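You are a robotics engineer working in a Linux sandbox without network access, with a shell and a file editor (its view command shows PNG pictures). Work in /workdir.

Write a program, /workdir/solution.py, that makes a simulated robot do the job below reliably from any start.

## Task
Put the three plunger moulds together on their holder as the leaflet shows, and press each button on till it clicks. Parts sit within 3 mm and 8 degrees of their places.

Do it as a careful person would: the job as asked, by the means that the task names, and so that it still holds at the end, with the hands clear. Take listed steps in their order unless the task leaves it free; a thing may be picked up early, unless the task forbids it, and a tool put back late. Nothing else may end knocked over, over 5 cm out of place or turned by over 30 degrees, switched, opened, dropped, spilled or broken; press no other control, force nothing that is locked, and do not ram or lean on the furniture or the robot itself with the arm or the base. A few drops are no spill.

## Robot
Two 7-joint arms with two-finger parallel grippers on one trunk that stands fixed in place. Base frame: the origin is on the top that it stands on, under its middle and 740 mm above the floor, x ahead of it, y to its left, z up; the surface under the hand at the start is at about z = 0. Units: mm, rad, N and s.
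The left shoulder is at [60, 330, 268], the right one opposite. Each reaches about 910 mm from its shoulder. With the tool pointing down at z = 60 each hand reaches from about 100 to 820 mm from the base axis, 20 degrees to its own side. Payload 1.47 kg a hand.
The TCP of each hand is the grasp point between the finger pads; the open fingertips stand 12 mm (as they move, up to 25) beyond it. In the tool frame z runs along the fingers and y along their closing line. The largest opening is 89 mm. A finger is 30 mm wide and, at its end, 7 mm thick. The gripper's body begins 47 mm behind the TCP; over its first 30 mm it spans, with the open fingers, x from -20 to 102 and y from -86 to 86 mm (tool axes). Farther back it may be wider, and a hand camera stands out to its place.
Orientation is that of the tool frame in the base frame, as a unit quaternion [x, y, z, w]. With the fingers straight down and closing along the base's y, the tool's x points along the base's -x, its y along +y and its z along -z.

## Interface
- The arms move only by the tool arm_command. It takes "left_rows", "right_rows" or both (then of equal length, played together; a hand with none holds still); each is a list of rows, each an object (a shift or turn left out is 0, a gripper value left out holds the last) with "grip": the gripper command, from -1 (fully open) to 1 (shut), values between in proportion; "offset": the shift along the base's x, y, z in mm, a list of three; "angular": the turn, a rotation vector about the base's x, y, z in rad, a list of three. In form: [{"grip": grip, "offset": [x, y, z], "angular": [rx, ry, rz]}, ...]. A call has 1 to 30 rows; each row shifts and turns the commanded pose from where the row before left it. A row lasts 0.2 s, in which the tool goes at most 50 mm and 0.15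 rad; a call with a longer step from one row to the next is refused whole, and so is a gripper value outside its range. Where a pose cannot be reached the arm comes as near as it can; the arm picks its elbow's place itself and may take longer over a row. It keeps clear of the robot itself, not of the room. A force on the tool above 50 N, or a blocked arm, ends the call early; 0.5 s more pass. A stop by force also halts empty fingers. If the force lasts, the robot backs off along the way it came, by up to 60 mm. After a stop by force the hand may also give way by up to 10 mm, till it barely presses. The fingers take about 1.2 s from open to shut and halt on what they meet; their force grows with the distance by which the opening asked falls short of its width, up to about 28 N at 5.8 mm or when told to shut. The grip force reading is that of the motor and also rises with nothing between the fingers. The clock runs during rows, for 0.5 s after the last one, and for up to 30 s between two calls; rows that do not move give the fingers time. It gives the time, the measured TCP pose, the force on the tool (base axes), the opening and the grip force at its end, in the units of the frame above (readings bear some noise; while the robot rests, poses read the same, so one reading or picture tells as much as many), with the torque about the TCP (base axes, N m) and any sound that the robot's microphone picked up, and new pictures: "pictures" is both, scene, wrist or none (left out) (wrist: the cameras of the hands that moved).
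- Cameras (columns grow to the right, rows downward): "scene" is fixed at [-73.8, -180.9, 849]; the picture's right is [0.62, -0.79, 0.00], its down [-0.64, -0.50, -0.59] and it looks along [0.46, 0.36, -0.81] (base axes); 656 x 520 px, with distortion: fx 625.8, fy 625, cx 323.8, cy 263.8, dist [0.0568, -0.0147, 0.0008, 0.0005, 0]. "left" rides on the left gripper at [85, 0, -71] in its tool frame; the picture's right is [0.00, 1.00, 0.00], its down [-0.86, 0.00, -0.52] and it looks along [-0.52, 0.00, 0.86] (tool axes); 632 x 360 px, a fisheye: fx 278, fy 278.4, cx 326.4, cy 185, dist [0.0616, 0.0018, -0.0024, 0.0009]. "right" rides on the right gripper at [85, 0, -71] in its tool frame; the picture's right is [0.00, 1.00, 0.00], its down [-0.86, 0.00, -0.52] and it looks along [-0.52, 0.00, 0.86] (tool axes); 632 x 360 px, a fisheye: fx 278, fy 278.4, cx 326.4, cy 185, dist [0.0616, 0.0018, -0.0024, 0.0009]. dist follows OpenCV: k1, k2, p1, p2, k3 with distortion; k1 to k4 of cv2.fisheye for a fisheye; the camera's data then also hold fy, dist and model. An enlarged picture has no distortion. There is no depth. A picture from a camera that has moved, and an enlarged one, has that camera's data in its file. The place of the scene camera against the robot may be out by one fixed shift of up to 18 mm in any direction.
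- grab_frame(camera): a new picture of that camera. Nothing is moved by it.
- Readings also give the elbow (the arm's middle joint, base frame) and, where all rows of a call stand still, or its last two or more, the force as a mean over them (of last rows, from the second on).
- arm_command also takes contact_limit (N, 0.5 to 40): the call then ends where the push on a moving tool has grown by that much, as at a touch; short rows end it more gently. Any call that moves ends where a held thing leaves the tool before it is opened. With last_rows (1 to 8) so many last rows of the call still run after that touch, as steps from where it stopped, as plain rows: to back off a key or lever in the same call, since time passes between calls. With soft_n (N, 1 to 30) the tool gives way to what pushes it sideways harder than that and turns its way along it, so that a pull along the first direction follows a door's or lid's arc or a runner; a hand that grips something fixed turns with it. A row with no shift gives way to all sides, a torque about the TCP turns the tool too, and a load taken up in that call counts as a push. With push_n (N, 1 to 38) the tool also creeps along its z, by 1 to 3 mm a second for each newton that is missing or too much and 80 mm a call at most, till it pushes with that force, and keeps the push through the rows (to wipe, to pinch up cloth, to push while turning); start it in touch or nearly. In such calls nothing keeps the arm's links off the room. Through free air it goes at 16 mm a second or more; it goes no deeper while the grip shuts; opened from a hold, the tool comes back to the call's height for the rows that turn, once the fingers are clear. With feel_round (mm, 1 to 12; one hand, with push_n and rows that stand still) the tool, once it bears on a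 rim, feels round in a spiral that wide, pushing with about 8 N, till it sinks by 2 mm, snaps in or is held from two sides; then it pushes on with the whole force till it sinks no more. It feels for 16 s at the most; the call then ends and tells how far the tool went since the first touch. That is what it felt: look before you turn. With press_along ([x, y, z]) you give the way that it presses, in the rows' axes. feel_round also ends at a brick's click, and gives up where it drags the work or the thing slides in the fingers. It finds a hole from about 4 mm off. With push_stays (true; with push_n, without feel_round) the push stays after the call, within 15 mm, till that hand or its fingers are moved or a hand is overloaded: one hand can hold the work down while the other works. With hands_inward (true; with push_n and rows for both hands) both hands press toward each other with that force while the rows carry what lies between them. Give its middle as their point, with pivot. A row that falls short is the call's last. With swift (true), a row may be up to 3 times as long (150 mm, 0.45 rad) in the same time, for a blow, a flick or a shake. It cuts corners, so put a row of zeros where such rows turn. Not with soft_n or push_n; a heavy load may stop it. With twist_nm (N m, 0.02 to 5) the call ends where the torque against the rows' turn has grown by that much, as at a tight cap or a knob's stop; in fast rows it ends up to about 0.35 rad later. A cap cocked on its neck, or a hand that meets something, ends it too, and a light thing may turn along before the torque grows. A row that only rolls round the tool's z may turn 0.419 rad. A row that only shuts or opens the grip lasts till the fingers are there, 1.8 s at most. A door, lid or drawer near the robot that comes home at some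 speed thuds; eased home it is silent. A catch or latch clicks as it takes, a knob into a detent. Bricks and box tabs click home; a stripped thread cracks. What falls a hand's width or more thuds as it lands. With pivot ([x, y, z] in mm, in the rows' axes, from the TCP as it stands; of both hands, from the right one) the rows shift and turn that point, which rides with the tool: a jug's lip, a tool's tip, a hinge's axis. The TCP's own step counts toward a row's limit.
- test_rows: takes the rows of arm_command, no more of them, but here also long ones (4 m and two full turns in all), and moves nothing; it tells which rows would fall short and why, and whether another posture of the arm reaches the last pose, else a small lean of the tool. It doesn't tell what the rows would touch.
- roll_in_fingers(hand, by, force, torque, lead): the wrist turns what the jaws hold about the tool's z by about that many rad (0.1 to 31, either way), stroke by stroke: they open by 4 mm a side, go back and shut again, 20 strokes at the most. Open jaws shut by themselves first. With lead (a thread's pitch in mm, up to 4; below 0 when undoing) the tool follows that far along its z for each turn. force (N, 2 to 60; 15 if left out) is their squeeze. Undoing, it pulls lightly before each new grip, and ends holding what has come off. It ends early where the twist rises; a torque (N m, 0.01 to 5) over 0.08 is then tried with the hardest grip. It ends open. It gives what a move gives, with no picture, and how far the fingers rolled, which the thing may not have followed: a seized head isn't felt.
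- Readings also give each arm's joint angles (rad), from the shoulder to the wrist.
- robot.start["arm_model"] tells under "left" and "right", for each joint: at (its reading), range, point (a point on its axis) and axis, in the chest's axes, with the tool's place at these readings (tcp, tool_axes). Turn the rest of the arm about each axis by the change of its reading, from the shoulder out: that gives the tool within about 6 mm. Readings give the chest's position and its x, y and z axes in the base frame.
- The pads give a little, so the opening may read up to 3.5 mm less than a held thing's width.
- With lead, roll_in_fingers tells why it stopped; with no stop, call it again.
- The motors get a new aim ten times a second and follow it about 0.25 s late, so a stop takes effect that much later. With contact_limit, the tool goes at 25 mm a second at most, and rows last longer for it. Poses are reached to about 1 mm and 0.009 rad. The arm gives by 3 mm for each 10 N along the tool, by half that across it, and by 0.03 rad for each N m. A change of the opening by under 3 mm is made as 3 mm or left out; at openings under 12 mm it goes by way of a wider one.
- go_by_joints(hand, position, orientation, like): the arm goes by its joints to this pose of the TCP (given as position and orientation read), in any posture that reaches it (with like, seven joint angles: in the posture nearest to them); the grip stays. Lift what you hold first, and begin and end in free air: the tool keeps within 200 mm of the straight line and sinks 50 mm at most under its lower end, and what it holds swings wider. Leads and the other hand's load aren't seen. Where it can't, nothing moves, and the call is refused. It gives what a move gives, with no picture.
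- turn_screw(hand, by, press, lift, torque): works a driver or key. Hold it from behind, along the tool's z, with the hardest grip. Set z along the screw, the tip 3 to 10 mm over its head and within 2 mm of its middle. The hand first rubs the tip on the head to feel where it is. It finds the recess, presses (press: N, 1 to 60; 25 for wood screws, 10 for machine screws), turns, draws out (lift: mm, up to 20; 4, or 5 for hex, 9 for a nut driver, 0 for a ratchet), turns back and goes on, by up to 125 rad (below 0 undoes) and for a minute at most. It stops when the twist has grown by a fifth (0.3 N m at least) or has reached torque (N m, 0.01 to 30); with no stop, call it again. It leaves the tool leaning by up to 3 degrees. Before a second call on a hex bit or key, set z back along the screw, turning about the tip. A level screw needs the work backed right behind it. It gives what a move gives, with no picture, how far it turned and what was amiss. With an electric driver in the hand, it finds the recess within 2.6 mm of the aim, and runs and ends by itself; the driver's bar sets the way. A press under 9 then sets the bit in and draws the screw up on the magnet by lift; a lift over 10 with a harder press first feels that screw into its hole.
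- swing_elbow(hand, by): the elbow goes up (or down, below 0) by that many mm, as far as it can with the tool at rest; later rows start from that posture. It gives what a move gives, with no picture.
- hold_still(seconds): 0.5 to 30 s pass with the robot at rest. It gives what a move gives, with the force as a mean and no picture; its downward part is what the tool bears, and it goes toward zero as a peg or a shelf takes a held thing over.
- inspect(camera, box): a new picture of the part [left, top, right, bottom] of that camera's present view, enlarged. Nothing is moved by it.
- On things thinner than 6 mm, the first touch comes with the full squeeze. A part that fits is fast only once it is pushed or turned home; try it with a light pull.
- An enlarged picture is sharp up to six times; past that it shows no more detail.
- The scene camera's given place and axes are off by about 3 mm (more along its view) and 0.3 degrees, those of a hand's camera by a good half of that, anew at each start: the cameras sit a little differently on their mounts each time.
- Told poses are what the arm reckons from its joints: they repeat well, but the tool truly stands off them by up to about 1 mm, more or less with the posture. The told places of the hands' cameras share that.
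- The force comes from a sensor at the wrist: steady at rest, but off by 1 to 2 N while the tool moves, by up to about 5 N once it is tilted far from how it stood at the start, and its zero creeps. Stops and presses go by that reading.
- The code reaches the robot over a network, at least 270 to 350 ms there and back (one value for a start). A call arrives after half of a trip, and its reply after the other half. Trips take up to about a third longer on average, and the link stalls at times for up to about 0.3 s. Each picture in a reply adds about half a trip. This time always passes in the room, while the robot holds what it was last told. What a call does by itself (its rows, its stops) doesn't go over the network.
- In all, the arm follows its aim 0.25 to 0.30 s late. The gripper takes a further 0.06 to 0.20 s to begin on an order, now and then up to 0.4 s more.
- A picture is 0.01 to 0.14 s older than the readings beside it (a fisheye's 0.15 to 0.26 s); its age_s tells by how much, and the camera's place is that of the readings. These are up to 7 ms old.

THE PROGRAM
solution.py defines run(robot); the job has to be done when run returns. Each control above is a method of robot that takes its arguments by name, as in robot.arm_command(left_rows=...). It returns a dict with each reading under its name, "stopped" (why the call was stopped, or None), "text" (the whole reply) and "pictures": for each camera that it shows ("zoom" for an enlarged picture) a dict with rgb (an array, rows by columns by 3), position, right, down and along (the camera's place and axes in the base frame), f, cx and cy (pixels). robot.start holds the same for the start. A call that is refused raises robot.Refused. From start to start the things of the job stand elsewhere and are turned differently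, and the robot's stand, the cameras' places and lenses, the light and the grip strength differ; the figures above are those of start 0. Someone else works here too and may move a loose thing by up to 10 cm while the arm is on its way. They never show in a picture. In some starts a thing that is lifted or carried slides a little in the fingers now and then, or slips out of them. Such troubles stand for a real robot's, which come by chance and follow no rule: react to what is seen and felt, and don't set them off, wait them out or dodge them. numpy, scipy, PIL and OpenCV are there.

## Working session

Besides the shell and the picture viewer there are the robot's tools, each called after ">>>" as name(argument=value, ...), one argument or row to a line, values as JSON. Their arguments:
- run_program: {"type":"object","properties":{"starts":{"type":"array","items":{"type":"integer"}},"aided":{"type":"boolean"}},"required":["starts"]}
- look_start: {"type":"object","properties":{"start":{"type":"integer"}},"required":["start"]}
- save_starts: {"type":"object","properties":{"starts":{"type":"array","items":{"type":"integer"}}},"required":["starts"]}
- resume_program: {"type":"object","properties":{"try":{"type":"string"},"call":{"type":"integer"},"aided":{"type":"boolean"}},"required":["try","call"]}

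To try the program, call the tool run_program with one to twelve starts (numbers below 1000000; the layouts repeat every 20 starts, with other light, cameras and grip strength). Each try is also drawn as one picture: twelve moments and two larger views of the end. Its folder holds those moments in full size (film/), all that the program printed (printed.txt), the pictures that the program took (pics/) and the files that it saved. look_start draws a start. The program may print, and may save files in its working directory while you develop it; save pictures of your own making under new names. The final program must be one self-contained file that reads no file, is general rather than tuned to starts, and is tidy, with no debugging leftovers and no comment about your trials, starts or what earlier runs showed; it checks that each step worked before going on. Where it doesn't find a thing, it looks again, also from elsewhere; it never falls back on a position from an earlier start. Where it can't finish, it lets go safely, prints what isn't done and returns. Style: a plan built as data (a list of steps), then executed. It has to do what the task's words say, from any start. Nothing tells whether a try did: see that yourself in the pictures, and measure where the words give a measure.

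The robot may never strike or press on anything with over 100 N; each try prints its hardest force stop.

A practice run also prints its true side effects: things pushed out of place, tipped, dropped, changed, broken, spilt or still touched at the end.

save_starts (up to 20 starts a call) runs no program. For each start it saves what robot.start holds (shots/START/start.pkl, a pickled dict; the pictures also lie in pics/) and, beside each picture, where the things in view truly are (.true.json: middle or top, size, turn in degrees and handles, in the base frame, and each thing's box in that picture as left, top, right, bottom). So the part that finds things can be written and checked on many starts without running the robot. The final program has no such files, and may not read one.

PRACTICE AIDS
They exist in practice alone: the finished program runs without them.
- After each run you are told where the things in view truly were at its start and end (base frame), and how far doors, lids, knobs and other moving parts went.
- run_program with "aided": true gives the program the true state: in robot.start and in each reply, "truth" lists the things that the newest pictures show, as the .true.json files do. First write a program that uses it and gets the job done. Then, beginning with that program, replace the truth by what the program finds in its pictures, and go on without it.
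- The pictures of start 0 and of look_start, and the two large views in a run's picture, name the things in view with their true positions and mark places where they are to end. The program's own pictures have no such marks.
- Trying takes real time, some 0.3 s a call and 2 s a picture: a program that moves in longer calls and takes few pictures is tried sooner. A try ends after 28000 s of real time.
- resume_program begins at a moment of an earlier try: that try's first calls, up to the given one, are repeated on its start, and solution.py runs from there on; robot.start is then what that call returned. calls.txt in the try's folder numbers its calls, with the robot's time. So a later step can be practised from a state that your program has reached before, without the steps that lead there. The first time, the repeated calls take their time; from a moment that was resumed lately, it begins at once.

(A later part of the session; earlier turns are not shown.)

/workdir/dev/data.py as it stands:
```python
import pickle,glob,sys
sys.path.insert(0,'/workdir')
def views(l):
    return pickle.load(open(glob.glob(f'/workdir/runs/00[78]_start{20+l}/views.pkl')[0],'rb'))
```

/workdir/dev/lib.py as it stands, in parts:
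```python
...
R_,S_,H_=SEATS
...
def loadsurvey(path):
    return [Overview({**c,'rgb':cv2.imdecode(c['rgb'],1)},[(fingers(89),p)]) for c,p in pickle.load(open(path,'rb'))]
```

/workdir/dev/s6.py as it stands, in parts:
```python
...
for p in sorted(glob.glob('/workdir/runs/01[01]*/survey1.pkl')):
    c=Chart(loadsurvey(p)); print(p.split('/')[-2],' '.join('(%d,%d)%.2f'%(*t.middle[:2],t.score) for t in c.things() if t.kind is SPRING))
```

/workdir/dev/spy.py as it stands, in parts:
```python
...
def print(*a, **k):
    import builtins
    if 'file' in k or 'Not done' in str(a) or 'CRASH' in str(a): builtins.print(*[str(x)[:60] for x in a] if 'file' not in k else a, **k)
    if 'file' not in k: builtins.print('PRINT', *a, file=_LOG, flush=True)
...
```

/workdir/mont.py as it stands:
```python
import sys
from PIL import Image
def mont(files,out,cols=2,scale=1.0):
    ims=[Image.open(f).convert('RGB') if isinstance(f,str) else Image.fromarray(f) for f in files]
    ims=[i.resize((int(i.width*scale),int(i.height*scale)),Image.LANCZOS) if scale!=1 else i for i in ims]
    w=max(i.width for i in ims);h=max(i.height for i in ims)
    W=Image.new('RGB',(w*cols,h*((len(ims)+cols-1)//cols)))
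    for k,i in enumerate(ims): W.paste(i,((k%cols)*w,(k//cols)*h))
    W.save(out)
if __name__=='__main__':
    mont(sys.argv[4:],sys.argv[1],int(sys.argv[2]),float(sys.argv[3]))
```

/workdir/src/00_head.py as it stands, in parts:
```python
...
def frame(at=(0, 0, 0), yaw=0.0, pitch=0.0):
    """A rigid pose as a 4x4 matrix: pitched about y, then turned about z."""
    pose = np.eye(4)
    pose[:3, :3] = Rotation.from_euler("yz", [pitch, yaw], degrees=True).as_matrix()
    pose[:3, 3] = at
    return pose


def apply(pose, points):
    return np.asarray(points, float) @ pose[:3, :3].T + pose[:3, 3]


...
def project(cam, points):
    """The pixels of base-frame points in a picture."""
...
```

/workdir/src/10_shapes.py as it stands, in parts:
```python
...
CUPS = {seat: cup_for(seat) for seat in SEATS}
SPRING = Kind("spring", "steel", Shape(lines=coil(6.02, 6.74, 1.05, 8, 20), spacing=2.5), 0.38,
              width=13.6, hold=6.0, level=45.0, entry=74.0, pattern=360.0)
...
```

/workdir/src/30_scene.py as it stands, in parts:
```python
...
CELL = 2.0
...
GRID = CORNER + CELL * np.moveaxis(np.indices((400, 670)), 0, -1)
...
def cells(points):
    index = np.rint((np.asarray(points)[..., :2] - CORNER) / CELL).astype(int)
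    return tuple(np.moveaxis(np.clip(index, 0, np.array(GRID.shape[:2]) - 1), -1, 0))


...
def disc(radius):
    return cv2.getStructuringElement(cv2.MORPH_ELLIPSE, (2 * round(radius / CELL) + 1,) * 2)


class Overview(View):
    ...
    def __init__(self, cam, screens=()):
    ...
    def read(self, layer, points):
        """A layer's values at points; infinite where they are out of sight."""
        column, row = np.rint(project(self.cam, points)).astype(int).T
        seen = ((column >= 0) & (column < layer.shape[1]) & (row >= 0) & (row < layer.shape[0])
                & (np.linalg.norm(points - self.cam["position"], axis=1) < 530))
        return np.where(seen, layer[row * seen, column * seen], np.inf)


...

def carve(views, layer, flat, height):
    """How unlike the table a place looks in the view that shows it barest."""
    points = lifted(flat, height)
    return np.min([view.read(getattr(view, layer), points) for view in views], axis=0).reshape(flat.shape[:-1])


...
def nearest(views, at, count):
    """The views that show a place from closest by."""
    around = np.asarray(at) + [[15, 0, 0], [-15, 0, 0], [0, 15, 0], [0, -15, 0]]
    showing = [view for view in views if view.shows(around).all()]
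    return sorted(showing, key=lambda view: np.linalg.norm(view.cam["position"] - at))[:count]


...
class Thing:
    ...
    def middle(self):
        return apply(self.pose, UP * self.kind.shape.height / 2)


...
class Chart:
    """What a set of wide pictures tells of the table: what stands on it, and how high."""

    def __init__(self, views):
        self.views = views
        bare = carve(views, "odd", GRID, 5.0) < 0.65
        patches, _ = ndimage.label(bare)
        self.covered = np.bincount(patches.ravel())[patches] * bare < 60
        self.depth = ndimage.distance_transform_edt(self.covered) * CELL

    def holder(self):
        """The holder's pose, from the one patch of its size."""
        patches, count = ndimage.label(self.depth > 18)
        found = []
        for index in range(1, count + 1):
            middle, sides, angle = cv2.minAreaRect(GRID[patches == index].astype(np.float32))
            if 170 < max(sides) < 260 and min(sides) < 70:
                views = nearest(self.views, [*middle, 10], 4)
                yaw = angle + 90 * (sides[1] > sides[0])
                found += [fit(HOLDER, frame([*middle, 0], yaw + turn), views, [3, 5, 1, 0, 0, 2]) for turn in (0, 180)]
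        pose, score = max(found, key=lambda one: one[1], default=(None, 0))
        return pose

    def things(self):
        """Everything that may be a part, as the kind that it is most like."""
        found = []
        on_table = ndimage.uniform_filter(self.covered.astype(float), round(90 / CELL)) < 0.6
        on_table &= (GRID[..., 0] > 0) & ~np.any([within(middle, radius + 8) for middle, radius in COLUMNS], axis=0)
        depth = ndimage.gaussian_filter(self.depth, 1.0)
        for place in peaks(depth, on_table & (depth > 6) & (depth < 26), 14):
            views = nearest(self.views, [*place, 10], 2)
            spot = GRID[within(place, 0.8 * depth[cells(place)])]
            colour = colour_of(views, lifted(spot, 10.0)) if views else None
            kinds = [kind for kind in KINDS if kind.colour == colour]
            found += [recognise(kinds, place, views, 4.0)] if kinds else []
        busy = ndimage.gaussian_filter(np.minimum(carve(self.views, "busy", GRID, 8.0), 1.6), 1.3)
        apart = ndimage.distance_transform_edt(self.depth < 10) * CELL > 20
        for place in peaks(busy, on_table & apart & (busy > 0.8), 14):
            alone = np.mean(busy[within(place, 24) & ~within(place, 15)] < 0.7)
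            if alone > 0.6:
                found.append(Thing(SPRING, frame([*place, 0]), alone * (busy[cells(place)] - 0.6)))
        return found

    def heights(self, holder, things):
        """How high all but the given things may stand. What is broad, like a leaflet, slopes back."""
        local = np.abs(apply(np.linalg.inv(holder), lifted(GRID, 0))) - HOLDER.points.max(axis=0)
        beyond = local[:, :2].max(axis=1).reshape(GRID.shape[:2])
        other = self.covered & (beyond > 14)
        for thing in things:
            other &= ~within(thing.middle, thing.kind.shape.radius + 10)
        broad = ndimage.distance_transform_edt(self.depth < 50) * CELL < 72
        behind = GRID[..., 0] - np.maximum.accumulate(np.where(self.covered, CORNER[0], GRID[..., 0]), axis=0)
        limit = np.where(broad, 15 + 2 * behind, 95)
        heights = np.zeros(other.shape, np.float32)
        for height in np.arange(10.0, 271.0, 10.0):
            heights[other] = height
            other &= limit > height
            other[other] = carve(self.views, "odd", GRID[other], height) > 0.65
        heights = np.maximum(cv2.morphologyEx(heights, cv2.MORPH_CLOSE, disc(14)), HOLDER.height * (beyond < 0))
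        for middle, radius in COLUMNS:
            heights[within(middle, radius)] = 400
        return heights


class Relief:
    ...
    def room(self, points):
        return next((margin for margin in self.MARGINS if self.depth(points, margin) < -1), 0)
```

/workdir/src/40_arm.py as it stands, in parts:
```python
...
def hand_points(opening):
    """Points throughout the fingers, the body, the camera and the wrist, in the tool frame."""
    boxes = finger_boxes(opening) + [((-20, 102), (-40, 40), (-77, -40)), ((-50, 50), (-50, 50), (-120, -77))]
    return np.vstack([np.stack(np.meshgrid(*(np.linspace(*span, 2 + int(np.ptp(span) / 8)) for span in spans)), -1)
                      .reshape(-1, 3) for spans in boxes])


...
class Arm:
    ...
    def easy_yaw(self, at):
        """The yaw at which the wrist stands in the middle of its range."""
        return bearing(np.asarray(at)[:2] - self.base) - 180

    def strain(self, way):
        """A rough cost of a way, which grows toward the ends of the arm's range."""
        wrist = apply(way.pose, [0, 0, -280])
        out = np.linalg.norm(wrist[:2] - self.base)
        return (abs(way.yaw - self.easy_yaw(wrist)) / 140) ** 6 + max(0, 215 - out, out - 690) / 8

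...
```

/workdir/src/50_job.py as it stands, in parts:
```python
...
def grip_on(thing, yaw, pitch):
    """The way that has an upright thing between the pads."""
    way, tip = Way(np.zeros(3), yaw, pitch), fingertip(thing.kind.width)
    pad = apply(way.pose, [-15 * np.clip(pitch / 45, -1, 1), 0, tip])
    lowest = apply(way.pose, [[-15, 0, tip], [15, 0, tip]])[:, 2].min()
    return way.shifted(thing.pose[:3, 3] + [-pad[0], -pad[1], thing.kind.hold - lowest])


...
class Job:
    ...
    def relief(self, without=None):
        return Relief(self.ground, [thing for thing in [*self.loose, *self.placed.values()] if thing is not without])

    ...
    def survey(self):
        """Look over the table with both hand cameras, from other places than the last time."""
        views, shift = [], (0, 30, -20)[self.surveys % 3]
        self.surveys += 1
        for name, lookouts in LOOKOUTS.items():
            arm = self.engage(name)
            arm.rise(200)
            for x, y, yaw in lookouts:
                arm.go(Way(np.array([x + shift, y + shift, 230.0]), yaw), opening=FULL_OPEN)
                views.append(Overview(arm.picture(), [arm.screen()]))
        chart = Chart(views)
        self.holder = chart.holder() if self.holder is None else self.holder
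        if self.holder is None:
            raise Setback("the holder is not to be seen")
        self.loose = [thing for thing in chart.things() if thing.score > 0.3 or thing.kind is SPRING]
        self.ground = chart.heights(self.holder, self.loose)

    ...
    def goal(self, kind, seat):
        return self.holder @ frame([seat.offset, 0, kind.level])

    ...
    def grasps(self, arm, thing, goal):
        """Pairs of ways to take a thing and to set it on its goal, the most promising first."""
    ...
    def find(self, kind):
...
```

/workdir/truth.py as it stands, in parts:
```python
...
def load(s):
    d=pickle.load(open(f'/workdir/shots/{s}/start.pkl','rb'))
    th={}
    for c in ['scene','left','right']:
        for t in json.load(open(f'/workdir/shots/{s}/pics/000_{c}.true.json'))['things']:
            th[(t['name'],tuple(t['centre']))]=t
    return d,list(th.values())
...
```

```bash
cd /workdir && for s in 41 47 48 52; do echo "=== $s"; grep -B7 -m1 PRINT runs/013_start$s/log.txt | cut -c1-260; done; grep -A3 -m1 PRINT runs/013_start52/log.txt | cut -c1-200; grep -h "^== round cup" runs/013_start52/log.txt;  grep -h "stopped in" runs/013*/log.txt | cut -c1-95
```

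```text
=== 41
   fit014 sight_goal holder [342.7 140.7  -0.1  89.9   0. ] moved [ 0.9 -0.2  0.4 -0. ] s0.59 
#71 t125 place<mount<carry_out l [343.9  63.8  80.5] F [-0.2  0.   0.1] w 8.0 27.9   
#72 t126 place<mount<carry_out l [343.9  63.7  69.6] F [-0.5  0.1  0.4] w 8.0 27.7   
#73 t128 set_jaws<release<mount l [343.9  63.9  69.5] F [-0.2  0.4  0. ] w 19.6 0.0   
#74 t129 rise<release<mount l [343.9  63.5 126.9] F [ 0.  -0.1  0.2] w 19.6 0.1   
   fit015 seated hexagon stamp [343.   64.5  10.4  89.8   0.4] moved [ 1.2 -0.4  0.9 -0.1] s0.70 err [0.1 0.3 0.4] yaw -0.2 hexagon stamp
== round cup [72.8 56.7 14.1]
PRINT To put the round cup over its stamp: there is no clear way to take the round cup.
=== 47
   fit048 examine button [ 394.1 -276.2   -0.5    0.     0. ] s1.10 err [-2.9 -0.2 -0.5] mould button
== button [ 394.1 -276.2    7.5]
#183 test ok
   grasp left (yaw -315 pitch 0) (yaw -292 pitch -0)
#184 t288 travel<fetch<mount l [ 392.9 -274.7  122.9] F [0.  0.7 0.3] w 39.2 0.1   
#185 t290 pick<fetch<mount l [ 392.9 -274.6   51.2] F [-0.2  0.4  0.2] w 39.2 0.0   
#186 t291 pick<fetch<mount l [ 393.7 -275.8   49.6] F [-0.1  0.4  0.4] w 39.2 0.0 stopped in row 3 (left hand): the force on the tool changed by as much as was asked; the commanded pose now lies on the row's line, as far along as the tool got  
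PRINT To put a button on the round mould: the fingers met something beside the button.
=== 48
== square cup [117.7 195.2  16.1]
#90 test left hand would fall short: row 4 (row 4: the arm would meet the robot's body; short by 88.0 mm and 0.0 rad; another posture of the arm reaches the last pose)
#91 test left hand would fall short: row 3, 4, 5, 6 (row 3: the arm would meet the robot's body; short by 86.0 mm and 0.942 rad; another posture of the arm reaches the last pose)
#92 test ok
   grasp left (yaw -342 pitch 45) (yaw -270 pitch 45)
#93 t161 travel<fetch<mount l [196.5 270.3 125.1] F [-0.3 -0.1 -0.1] w 53.6 0.1   left hand out of reach, approached as far as the arm can: row 18 (row 18: the arm would meet the robot's body; short by 3.0 mm and 0.035 rad)
#94 t162 travel<fetch<mount l [195.5 270.1 125.3] F [-0.3 -0.2  0.1] w 53.6 0.0   left hand out of reach, approached as far as the arm can: row 1 (row 1: the arm would meet the robot's body; short by 10.0 mm and 0.105 rad)
PRINT To put the square cup over its stamp: the way was blocked.
=== 52
   grasp left (yaw -255 pitch 0) (yaw -262 pitch -0)
#77 t130 travel<fetch<mount l [241.3   7.6 121.8] F [ 0.  -0.2 -0.2] w 53.5 0.0   
#78 t132 pick<fetch<mount l [241.3   7.7  64.7] F [-0.1 -0.3 -0.3] w 53.5 0.0   
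#79 t134 pick<fetch<mount l [240.9   8.   31.2] F [ 0.  -0.1 -0.3] w 53.5 0.1   
   fit017 pick round cup [240.9   7.4  -0.8   0.    0. ] moved [-0.3  0.6  0.2  0. ] s0.88 err [-0.1  0.4 -0.8] yaw 7.0 round mould cup
#81 t136 set_jaws<pick<fetch l [241.    8.1  31.3] F [ 0.  -0.2 -0.2] w 36.4 28.3   
#82 t138 carry<place<mount l [249.2  17.  115.4] F [-0.2 -0.4 -0.4] w 0.0 21.7 stopped in row 5 (left hand): the held thing left the tool; the commanded pose is now the measured one  
PRINT To put the round cup over its stamp: the round cup slipped out of the fingers.
PRINT To put the round cup over its stamp: the round cup slipped out of the fingers.
#83 t140 set_jaws<recover<carry_out l [249.4  17.1 115.5] F [-0.1 -0.3 -0.3] w 16.1 0.0   
#84 t141 rise<recover<carry_out l [248.7  17.1 199.9] F [ 0.4 -0.3 -0.4] w 16.1 0.1   
#85 t145 park<engage<survey l [330.  571.1 300.6] F [ 0.2  0.1 -0.2] w 16.1 0.0   
== round cup [240.3   7.4  14.1]
== round cup [241.2   6.8  14. ]
== round cup [260.9   5.7  14.6]
== round cup [261.6   5.6  13.7]
#192 t307 place<mount<carry_out l [341.5 119.1 103.9] F [-0.3 -0.2  0.4] w 24.1 28.2 stopped in
#154 t246 place<mount<carry_out l [342.9  37.3 103.7] F [0.  0.7 0.9] w 14.0 27.6 stopped in ro
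#186 t291 pick<fetch<mount l [ 393.7 -275.8   49.6] F [-0.1  0.4  0.4] w 39.2 0.0 stopped in ro
#217 t357 pick<fetch<mount l [ 397.4 -275.9   46.8] F [-0.1  0.7  0.9] w 40.0 0.1 stopped in ro
#12 t26 park<engage<survey r [ 350.2 -361.4  280.8] F [-0.1 -0.1  0.1] w 88.8 0.1 stopped in ro
#100 t170 survey<recover<carry_out r [ 351.9 -358.9  281.1] F [-0.3  0.3  0.2] w 88.8 0.1 stopp
#102 t174 survey<recover<carry_out r [ 344.6 -267.   270.5] F [0.1 0.1 0.1] w 88.8 0.1 stopped 
#110 t187 park<engage<survey r [ 356.2 -365.9  291.3] F [-0.3  0.4 -0.2] w 88.8 0.0 stopped in 
#276 t464 park<withdraw<run r [ 343.7 -396.3  309.4] F [0.1 0.8 0. ] w 88.8 0.1 stopped in row 
#51 t94 place<mount<carry_out l [294.6  90.3  70.5] F [-0.1  0.2  0.3] w 8.0 28.0 stopped in ro
#139 t236 place<mount<carry_out l [341.4 114.9 103.2] F [-0.1  0.   0.8] w 13.7 27.7 stopped in
#52 t100 place<mount<carry_out l [342.7  39.9  66.2] F [ 0.  -0.4  0.7] w 7.9 27.7 stopped in r
#69 t121 place<mount<carry_out l [342.6 -35.5  65. ] F [-0.3 -0.5  0.6] w 8.0 27.7 stopped in r
#82 t138 carry<place<mount l [249.2  17.  115.4] F [-0.2 -0.4 -0.4] w 0.0 21.7 stopped in row 5
#34 t69 place<mount<carry_out l [343.7 114.2  65.3] F [-0.4  0.2  0.3] w 7.9 27.9 stopped in ro
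#138 t224 place<mount<carry_out l [343.1 114.2  75.6] F [-0.8 -0.3  0.1] w 14.0 27.8 stopped in
#111 t204 place<mount<carry_out r [338.   39.8  51.1] F [ 0.  -0.2  0.5] w 37.2 28.0 stopped in
#163 t290 place<mount<carry_out l [342.5  42.1  75.8] F [-0.6 -0.3  0.1] w 13.7 27.9 stopped in
#180 t317 place<mount<carry_out l [342.9 -33.7  76.5] F [-0.4 -0.5  0.1] w 13.7 28.5 stopped in
```

```bash
cd /workdir && grep -h "stopped in" runs/013_start48/log.txt | cut -c1-330; sed -n 1,14p runs/013_start48/log.txt | cut -c1-120;  grep -i "block\|stop" runs/013_start48/calls.txt | head -5 | cut -c1-200; ls runs/013_start48/film; python - <<'E'
import pickle
for s in (0,8):
    d=pickle.load(open(f'shots/{s}/start.pkl','rb')); print({k:d[k] for k in d if k.startswith('right') and ('pos' in k or 'elbow' in k or 'joint a' in k)})
E
```

```text
#12 t26 park<engage<survey r [ 350.2 -361.4  280.8] F [-0.1 -0.1  0.1] w 88.8 0.1 stopped in row 7 (right hand): the arm was blocked (forearm on something outside); the commanded pose is now the measured one  
#100 t170 survey<recover<carry_out r [ 351.9 -358.9  281.1] F [-0.3  0.3  0.2] w 88.8 0.1 stopped in row 2 (right hand): the arm was blocked (forearm on something outside); the commanded pose is now the measured one  
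#102 t174 survey<recover<carry_out r [ 344.6 -267.   270.5] F [0.1 0.1 0.1] w 88.8 0.1 stopped in row 6 (right hand): the arm was blocked; the commanded pose is now the measured one  
#110 t187 park<engage<survey r [ 356.2 -365.9  291.3] F [-0.3  0.4 -0.2] w 88.8 0.0 stopped in row 9 (right hand): the arm was blocked (forearm on something outside); the commanded pose is now the measured one  
#276 t464 park<withdraw<run r [ 343.7 -396.3  309.4] F [0.1 0.8 0. ] w 88.8 0.1 stopped in row 5 (right hand): the arm was blocked (forearm on something outside); the commanded pose is now the measured one  
#1 t5 park<engage<survey l [329.3 568.9 300.9] F [-0.3 -0.5  0.1] w 88.8 0.1   
#2 t8 survey<carry_out<run r [ 370.1 -130.8  230.3] F [0.  0.2 0.2] w 88.8 0.1   
#4 t11 survey<carry_out<run r [290.2  49.9 230. ] F [-0.1 -0.1 -0.2] w 88.8 0.1   
#6 t17 survey<carry_out<run r [371.1  49.3 230. ] F [0.1 0.  0. ] w 88.8 0.1   
#8 t20 survey<carry_out<run r [ 290.8 -130.8  229.8] F [0.5 0.1 0. ] w 88.8 0.1   
#10 t23 survey<carry_out<run r [ 370.9 -289.8  230. ] F [0.2 0.1 0. ] w 88.8 0.0   
#12 t26 park<engage<survey r [ 350.2 -361.4  280.8] F [-0.1 -0.1  0.1] w 88.8 0.1 stopped in row 7 (right hand): the arm
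#13 t28 survey<carry_out<run l [369.7 479.2 230.3] F [-0.4 -0.4  0.1] w 88.8 0.0   
#15 t31 survey<carry_out<run l [289.1 258.9 229.9] F [-0.3  0.   0.6] w 88.8 0.1   
#17 t37 survey<carry_out<run l [370.  258.5 230.7] F [-0.4 -0.2 -0.1] w 88.8 0.1   
#19 t40 survey<carry_out<run l [289.5 478.7 230.2] F [-0.1  0.1 -0.1] w 88.8 0.1   
SURVEY [342.3 339.3   0.7  89.9   0. ] round cup(343,-64;0)0.40 square cup(117,195;0)0.59 hexagon cup(257,10;0)0.31 hexa
== round stamp [454.4 303.3  33.1]
#21 test ok
00_0s.png
01_28s.png
02_57s.png
03_78s.png
04_105s.png
05_133s.png
06_161s.png
07_208s.png
08_263s.png
09_328s.png
10_385s.png
11_465s.png
{'right_position': [535.7, 4.7, 259.0], 'right_joint angles': [0.307, 0.391, 0.386, 1.471, -0.15, 1.307, -2.435], 'right_elbow': [202.9, -263.9, 520.0]}
{'right_position': [388.2, 52.1, 318.7], 'right_joint angles': [0.799, 0.084, 0.065, 1.682, -0.005, 1.377, -2.276], 'right_elbow': [111.1, -273.1, 555.9]}
```

View /workdir/runs/013_start48/film.png

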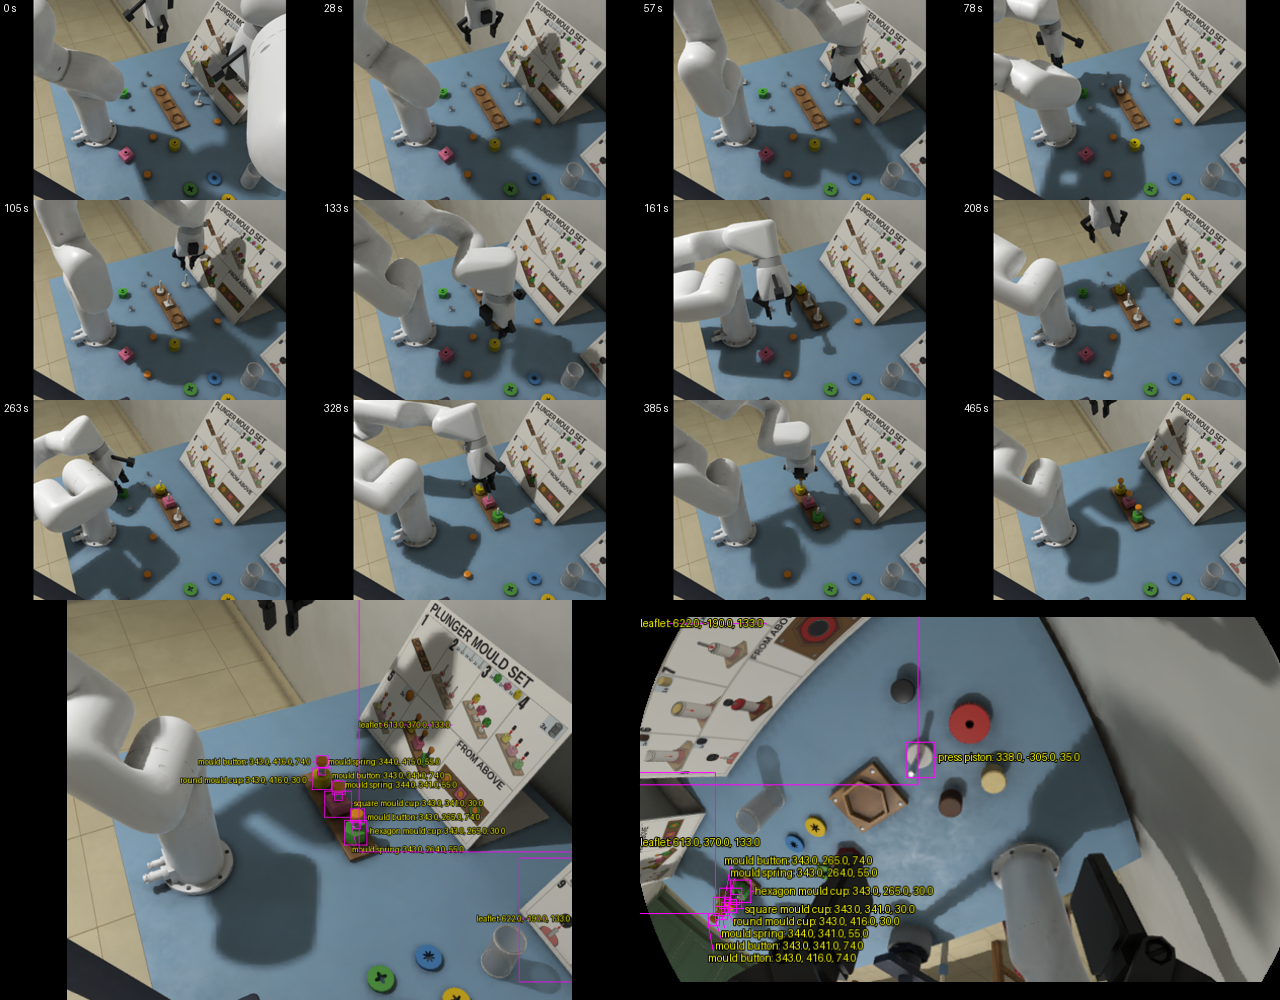

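```bash
cd /workdir/dev && cat > s7.py <<'E'
from lib import *
ims=[]
for r,b in (('013_start47',(433,-340)),('013_start41',(433,-240)),('013_start49',(383,-290)),('013_start55',(433,-340))):
    V=loadsurvey(f'/workdir/runs/{r}/survey1.pkl'); c=Chart(V); h=c.holder(); T=[t for t in c.things() if t.score>.3 or t.kind is SPRING]; H=c.heights(h,T)
    i,j=cells(np.array(b)); sl=np.s_[i-60:i+60,j-60:j+60]; G=GRID[sl]
    row=[H[sl]/100]+[np.minimum(carve(V,'odd',G,z),1) for z in (5,45,85)]+[np.minimum(carve(V,'busy',G,z),1) for z in (8,85)]
    row=[cv2.cvtColor((np.clip(a,0,1)*255).astype(np.uint8),cv2.COLOR_GRAY2RGB) for a in row]
    v=nearest(V,np.array([*b,40]),1)[0]; u=project(v.cam,np.array([*b,40.]))[0].astype(int)
    row.append(cv2.resize(np.pad(v.cam['rgb'],((60,60),(60,60),(0,0)))[u[1]:u[1]+120,u[0]:u[0]+120],(120,120)))
    ims+=[cv2.resize(a,(240,240),interpolation=0) for a in row]
mont(ims,'/workdir/pics/a.png',7,1)
E
python s7.py
```

```text
(no output)
```

View /workdir/pics/a.png

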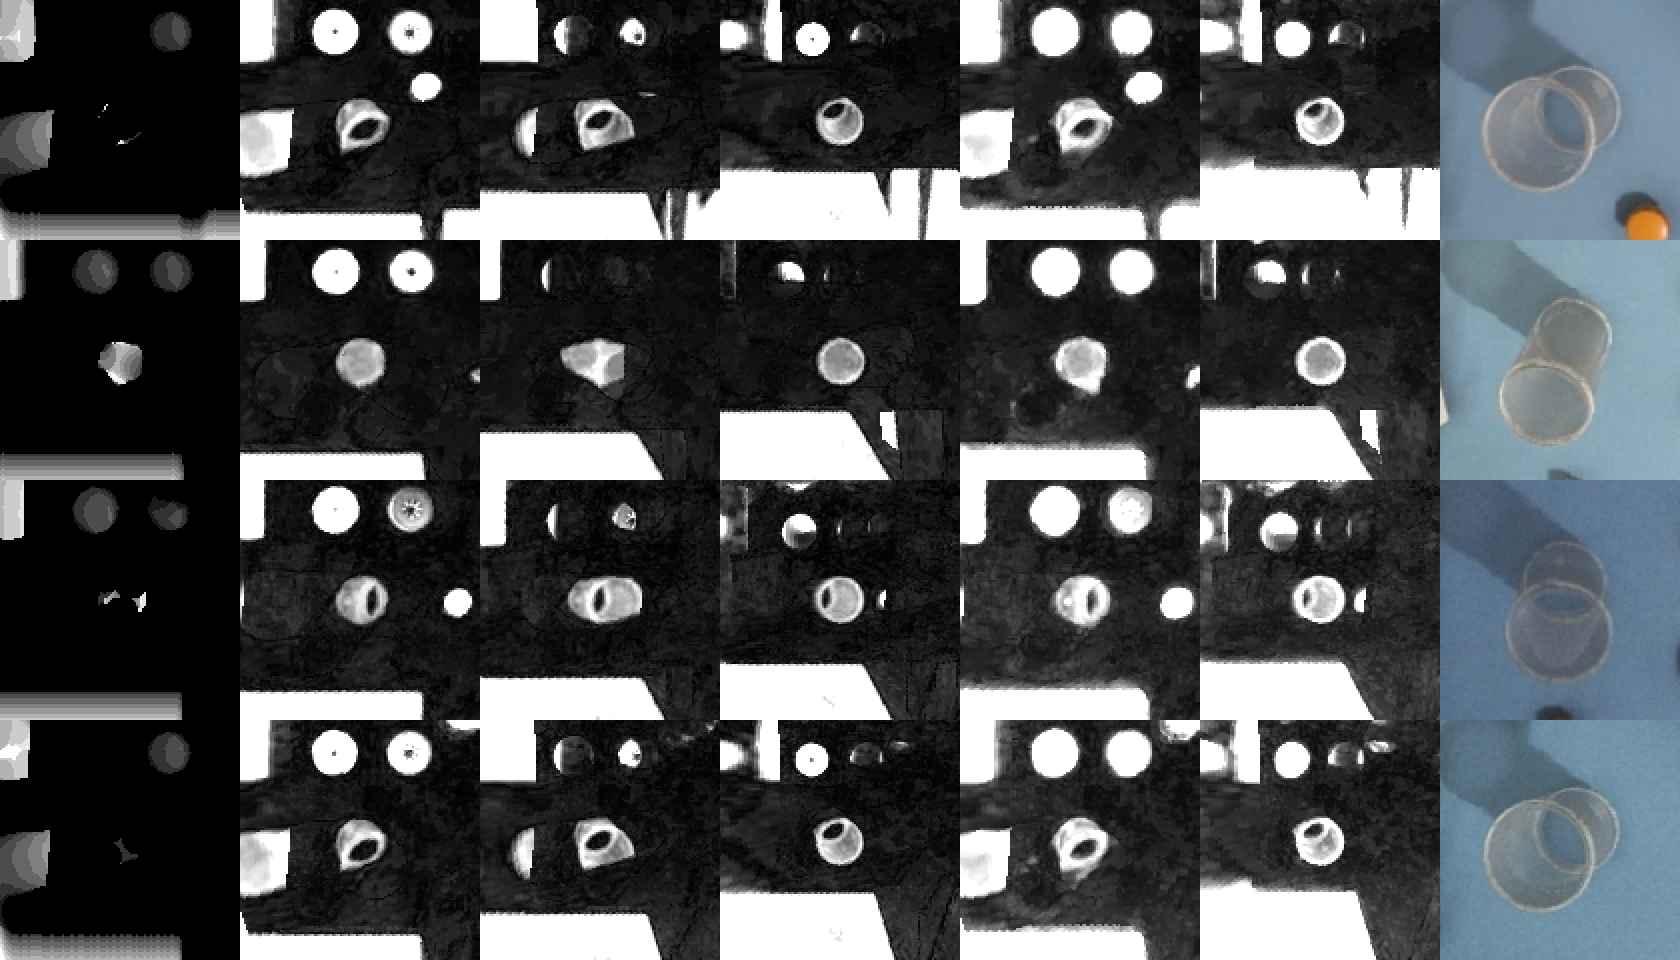

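```bash
cd /workdir && python - <<'E'
s=open('src/30_scene.py').read()
i=s.index('    def __init__(self, views):\n        self.views = views'); j=s.index('    def holder(self)')
s=s[:i]+'''    def __init__(self, views):
        self.views = views
        odd = carve(views, "odd", GRID, 5.0)
        self.covered, self.veiled = filled(odd > OPAQUE, 60), filled(odd > TRANSLUCENT, 300)
        self.depth = ndimage.distance_transform_edt(self.covered) * CELL

'''+s[j:]
s=s.replace('''def carve(''','''def filled(mask, most):
    """A mask without its holes of fewer than so many cells."""
    holes, _ = ndimage.label(~mask)
    return np.bincount(holes.ravel())[holes] * ~mask < most


def carve(''')
s=s.replace('''HUES = ''','''OPAQUE, TRANSLUCENT = 0.65, 0.4         # how unlike the table such things look, at least
HUES = ''')
s=s.replace('''        apart = ndimage.distance_transform_edt(self.depth < 10) * CELL > 20
''','''        solid = (self.depth >= 10) | cv2.erode(self.veiled.astype(np.uint8), disc(16))
        apart = ndimage.distance_transform_edt(solid == 0) * CELL > 20
''')
s=s.replace("other = self.covered & (beyond > 14)","other = (cv2.morphologyEx(self.veiled.astype(np.uint8), cv2.MORPH_OPEN, disc(4)) > 0) & (beyond > 14)")
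s=s.replace('''GRID[other], height) > 0.65''','''GRID[other], height) > TRANSLUCENT''')
open('src/30_scene.py','w').write(s)
E
cd dev; cat > s8.py <<'E'
from lib import *
from multiprocessing import Pool
cv2.setNumThreads(1)
def one(p):
    V=loadsurvey(p); c=Chart(V); h=c.holder(); T=[t for t in c.things() if t.score>.3 or t.kind is SPRING]; H=c.heights(h,T)
    im=cv2.applyColorMap(np.clip(H*2,0,255).astype(np.uint8),cv2.COLORMAP_TURBO)[...,::-1].copy(); im[H==0]=0
    for t in T:
        i,j=cells(t.middle); cv2.circle(im,(int(j),int(i)),int(t.kind.shape.radius/2),(255,255,255) if t.kind is not SPRING else (255,0,255),1)
    im=np.ascontiguousarray(im[40:340,50:600][::-1,::-1]); cv2.putText(im,p.split('/')[-2][-2:],(5,20),0,.7,(255,255,0),2)
    return im,p.split('/')[-2]+' '+' '.join('(%d,%d)%.2f'%(*t.middle[:2],t.score) for t in T if t.kind is SPRING)
R=Pool(2).map(one,sorted(glob.glob(f'/workdir/runs/{sys.argv[1]}/survey1.pkl'))[:16])
for r in R: print(r[1])
mont([r[0] for r in R],'/workdir/pics/a.png',4,.85)
E
time OMP_NUM_THREADS=1 python s8.py '01[03]*'
```

```text
010_start42 (182,114)0.87 (342,260)0.77 (718,-252)0.60 (336,218)0.64 (718,-224)0.37
010_start44 (144,-24)0.76 (424,74)0.75 (146,104)0.74
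010_start45 (320,292)0.78 (474,148)0.75 (426,-64)0.60 (718,-250)0.40 (718,-228)0.25
010_start46 (422,58)0.81 (366,-74)0.74 (240,-58)0.67
013_start41 (436,18)0.88 (204,74)0.86 (446,-122)0.82 (76,-76)0.34
013_start43 (280,-10)0.81 (344,-124)0.77 (204,98)0.71 (256,-414)0.48 (80,-70)0.25
013_start47 (198,244)0.94 (430,324)0.81 (270,194)0.68
013_start48 (340,536)0.90 (292,488)0.86 (200,384)0.81 (248,-420)0.72 (412,-348)0.48 (426,-332)0.47 (430,-22)0.32 (454,-38)0.29 (434,-60)0.22
013_start49 (362,110)0.88 (404,150)0.83 (160,94)0.76 (384,-410)0.41
013_start50 (228,-204)0.80 (382,246)0.73 (478,294)0.62
013_start51 (232,134)0.78 (334,312)0.62 (440,-68)0.61 (718,-232)0.55
013_start52 (274,68)0.91 (258,120)0.81 (718,-226)0.63 (490,100)0.63 (254,-416)0.31 (80,-68)0.28
013_start53 (304,316)0.74 (394,208)0.73 (130,252)0.63
013_start54 (70,206)0.71 (432,212)0.71 (202,190)0.69
013_start55 (126,-110)0.88 (294,-94)0.88 (460,134)0.85 (260,-418)0.19
013_start56 (354,234)0.86 (428,120)0.78 (290,190)0.72 (718,-238)0.29
real	1m10.529s
user	2m14.842s
sys	0m1.038s
```

View /workdir/pics/a.png

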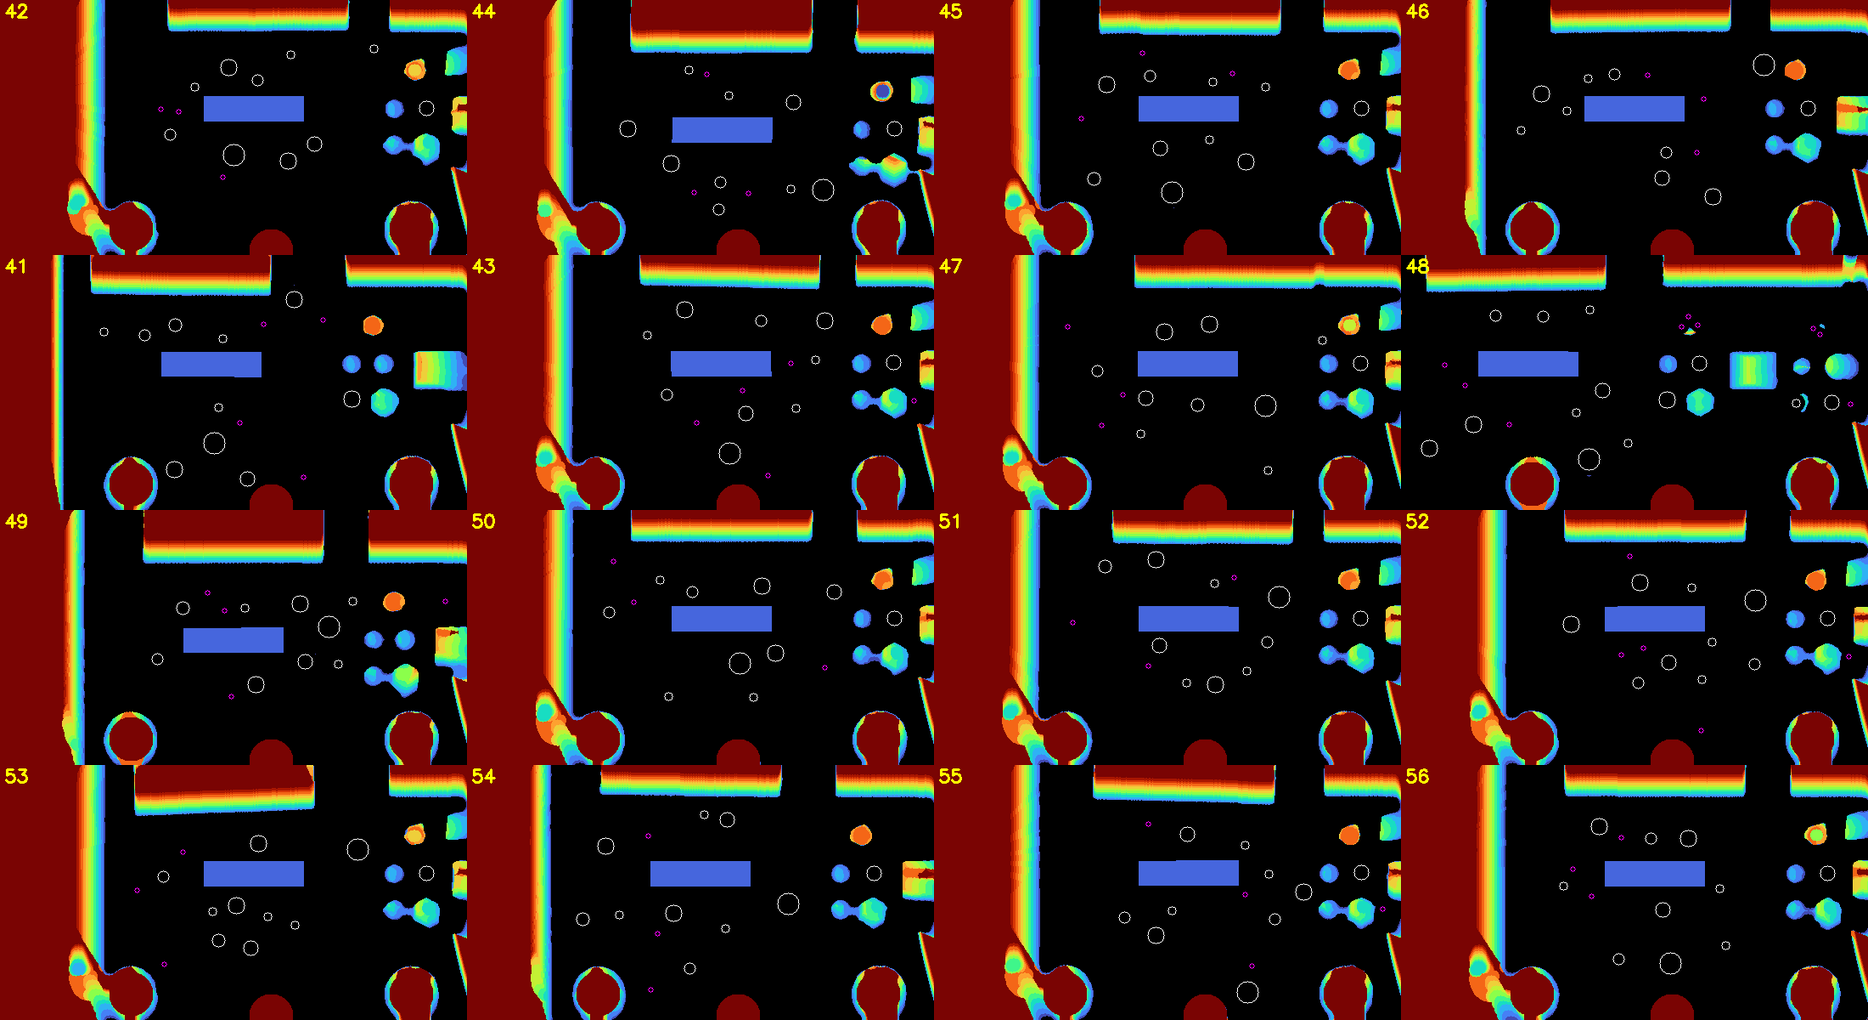

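```bash
cd /workdir/dev && cat > s9.py <<'E'
from lib import *
V=loadsurvey('/workdir/runs/013_start41/survey1.pkl'); ims=[]
for v in nearest(V,np.array([40,20,20.]),4):
    im=(255*(v.cam['rgb']/255.)**.6).astype(np.uint8); k=4
    u=project(v.cam,np.array([20,10,40.]))[0].astype(int); im=cv2.resize(np.pad(im,((60,60),(60,60),(0,0)))[u[1]:u[1]+120,u[0]:u[0]+120],None,fx=k,fy=k,interpolation=cv2.INTER_CUBIC)
    for z,c in ((0,(255,0,0)),(50,(0,255,0)),(100,(255,255,0))):
        a=np.linspace(0,6.28,30); P=np.c_[8+52*np.cos(a),52*np.sin(a),0*a+z]
        for q in (project(v.cam,P)-u+60.5)*k: cv2.circle(im,tuple(q.astype(int).tolist()),2,c,-1)
    ims.append(im); print(v.cam['position'])
mont(ims,'/workdir/pics/a.png',4,1)
E
python s9.py; grep -n "COLUMNS" ../src/*.py | head -3
```

```text
[292.53 135.38 303.61]
[367.98 -35.88 303.71]
[371.22 -44.83 303.62]
[ 288.48 -215.48  303.42]
../src/30_scene.py:6:COLUMNS = [((60, 330), 52), ((60, -330), 52), ((8, 0), 52)]     # the robot's own: (middle, radius)
../src/30_scene.py:146:        on_table &= (GRID[..., 0] > 0) & ~np.any([within(middle, radius + 8) for middle, radius in COLUMNS], axis=0)
../src/30_scene.py:179:        for middle, radius in COLUMNS:
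```

View /workdir/pics/a.png

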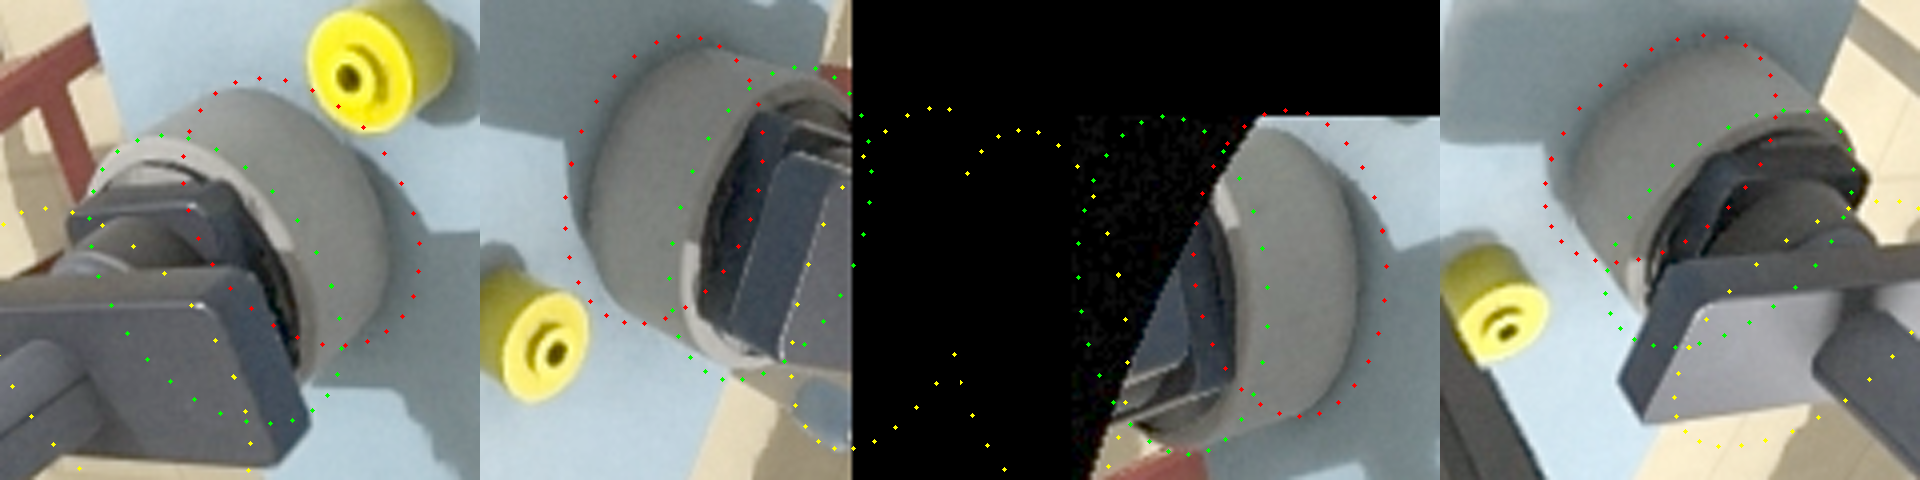

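```bash
cd /workdir && python - <<'E'
s=open('src/30_scene.py').read()
s=s.replace("((8, 0), 52)]","((0, 0), 49)]").replace("alone * (busy[cells(place)] - 0.6)","alone * (busy[cells(place)] - 0.7)")
s=s.replace('''            if alone > 0.6:
                found.append(Thing(SPRING, frame([*place, 0]), alone * (busy[cells(place)] - 0.7)))
        return found
''','''            found.append(Thing(SPRING, frame([*place, 0]), alone ** 2 * (busy[cells(place)] - 0.7)))
        return [thing for thing in found if thing.score > 0.3]
''')
open('src/30_scene.py','w').write(s)
s=open('src/50_job.py').read()
s=s.replace("[thing for thing in chart.things() if thing.score > 0.3 or thing.kind is SPRING]","chart.things()")
open('src/50_job.py','w').write(s)
E
cat >> dev/lib.py <<'E'
class _R:
    Refused=RuntimeError
    start=pickle.load(open('/workdir/shots/0/start.pkl','rb'))
def offline(path):
    j=Job(_R); c=Chart(loadsurvey(path)); j.holder=c.holder(); j.loose=c.things(); j.ground=c.heights(j.holder,j.loose); j.chart=c; return j
E
cd dev; cat > s10.py <<'E'
from lib import *
j=offline('/workdir/runs/013_start41/survey1.pkl'); t=j.find(CUPS[R_]); print(t.middle); rel=j.relief(without=t); hand=hand_points(53.4)
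for n,a in j.arms.items():
  e=a.easy_yaw(t.middle); print(n,'easy',e)
  for p in (0,25,45):
    print(p,' '.join('%d:%d/%.0f'%(y,rel.room(apply(grip_on(t,y,p).pose,hand)),min(99,a.strain(grip_on(t,y,p)))) for y in e+np.arange(-165,166,15)))
  print([(round(a.yaw),a.pitch) for a,b in j.grasps(a,t,j.goal(t.kind,R_))[:12]])
i,k=cells(t.middle); print(j.ground[i-24:i+9:2,k-24:k+9:2].astype(int))
E
python s10.py
```

```text
[72.98 56.53 14.28]
left easy -267.28202139791506
0 -432:0/3 -417:0/2 -402:0/1 -387:0/0 -372:0/0 -357:0/0 -342:0/0 -327:0/0 -312:0/0 -297:0/0 -282:0/0 -267:0/0 -252:0/0 -237:0/0 -222:0/0 -207:0/0 -192:0/0 -177:0/0 -162:0/0 -147:0/0 -132:0/1 -117:0/2 -102:0/3
25 -432:0/3 -417:0/2 -402:0/1 -387:0/1 -372:0/1 -357:0/0 -342:0/0 -327:0/0 -312:0/1 -297:0/4 -282:0/7 -267:0/8 -252:0/7 -237:0/4 -222:0/1 -207:0/0 -192:0/0 -177:0/0 -162:0/1 -147:0/1 -132:0/1 -117:0/2 -102:0/3
45 -432:0/3 -417:0/2 -402:0/2 -387:0/1 -372:0/1 -357:0/1 -342:0/0 -327:4/0 -312:4/3 -297:0/9 -282:0/15 -267:0/18 -252:0/15 -237:0/9 -222:0/3 -207:0/0 -192:0/0 -177:0/1 -162:0/1 -147:0/1 -132:0/2 -117:0/2 -102:0/3
[(-330, 45), (-315, 45)]
right easy -91.9237172073284
0 -256:0/3 -241:0/2 -226:0/1 -211:0/0 -196:0/0 -181:0/0 -166:0/0 -151:0/0 -136:0/0 -121:0/0 -106:0/0 -91:0/0 -76:0/0 -61:0/0 -46:0/0 -31:0/0 -16:0/0 -1:0/0 13:0/0 28:0/0 43:0/1 58:0/2 73:0/3
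25 -256:0/3 -241:0/2 -226:0/1 -211:0/1 -196:0/0 -181:0/0 -166:0/0 -151:0/0 -136:0/0 -121:0/0 -106:0/0 -91:0/0 -76:0/0 -61:0/0 -46:0/0 -31:0/0 -16:0/0 -1:0/0 13:0/0 28:0/1 43:0/1 58:0/2 73:0/3
45 -256:0/3 -241:0/2 -226:0/2 -211:0/1 -196:0/1 -181:0/0 -166:0/0 -151:0/0 -136:0/0 -121:0/0 -106:0/2 -91:0/4 -76:0/2 -61:0/0 -46:0/0 -31:0/0 -16:0/0 -1:0/0 13:0/1 28:4/1 43:4/2 58:0/2 73:0/3
[(30, 45), (45, 45)]
[[400 400 400 400 400 400 400 400 400   0   0   0   0   0   0   0   0]
 [400 400 400 400 400 400 400 400 400   0   0   0   0   0   0   0   0]
 [400 400 400 400 400 400 400 400   0   0   0   0   0   0   0   0   0]
 [400 400 400 400 400 400 400   0   0   0   0   0   0   0   0   0   0]
 [400 400 400 400 400 400   0   0   0   0   0   0   0   0   0   0   0]
 [400 400 400 400  70   0   0   0   0   0   0   0   0   0   0   0   0]
 [400  70  70  70   0   0   0   0   0   0   0   0   0   0   0   0   0]
 [ 70  70  70   0   0   0   0   0   0   0   0   0   0   0   0   0   0]
 [  0   0   0   0   0   0   0   0   0   0   0   0   0   0   0   0   0]
 [  0   0   0   0   0   0   0   0   0   0   0   0   0   0   0   0   0]
 [  0   0   0   0   0   0   0   0   0   0   0   0   0   0   0   0   0]
 [  0   0   0   0   0   0   0   0   0   0   0   0   0   0   0   0   0]
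 [  0   0   0   0   0   0   0   0   0   0   0   0   0   0   0   0   0]
 [  0   0   0   0   0   0   0   0   0   0   0   0   0   0   0   0   0]
 [  0   0   0   0   0   0   0   0   0   0   0   0   0   0   0   0   0]
 [  0   0   0   0   0   0   0   0   0   0   0   0   0   0   0   0   0]
 [  0   0   0   0   0   0   0   0   0   0   0   0   0   0   0   0   0]]
```

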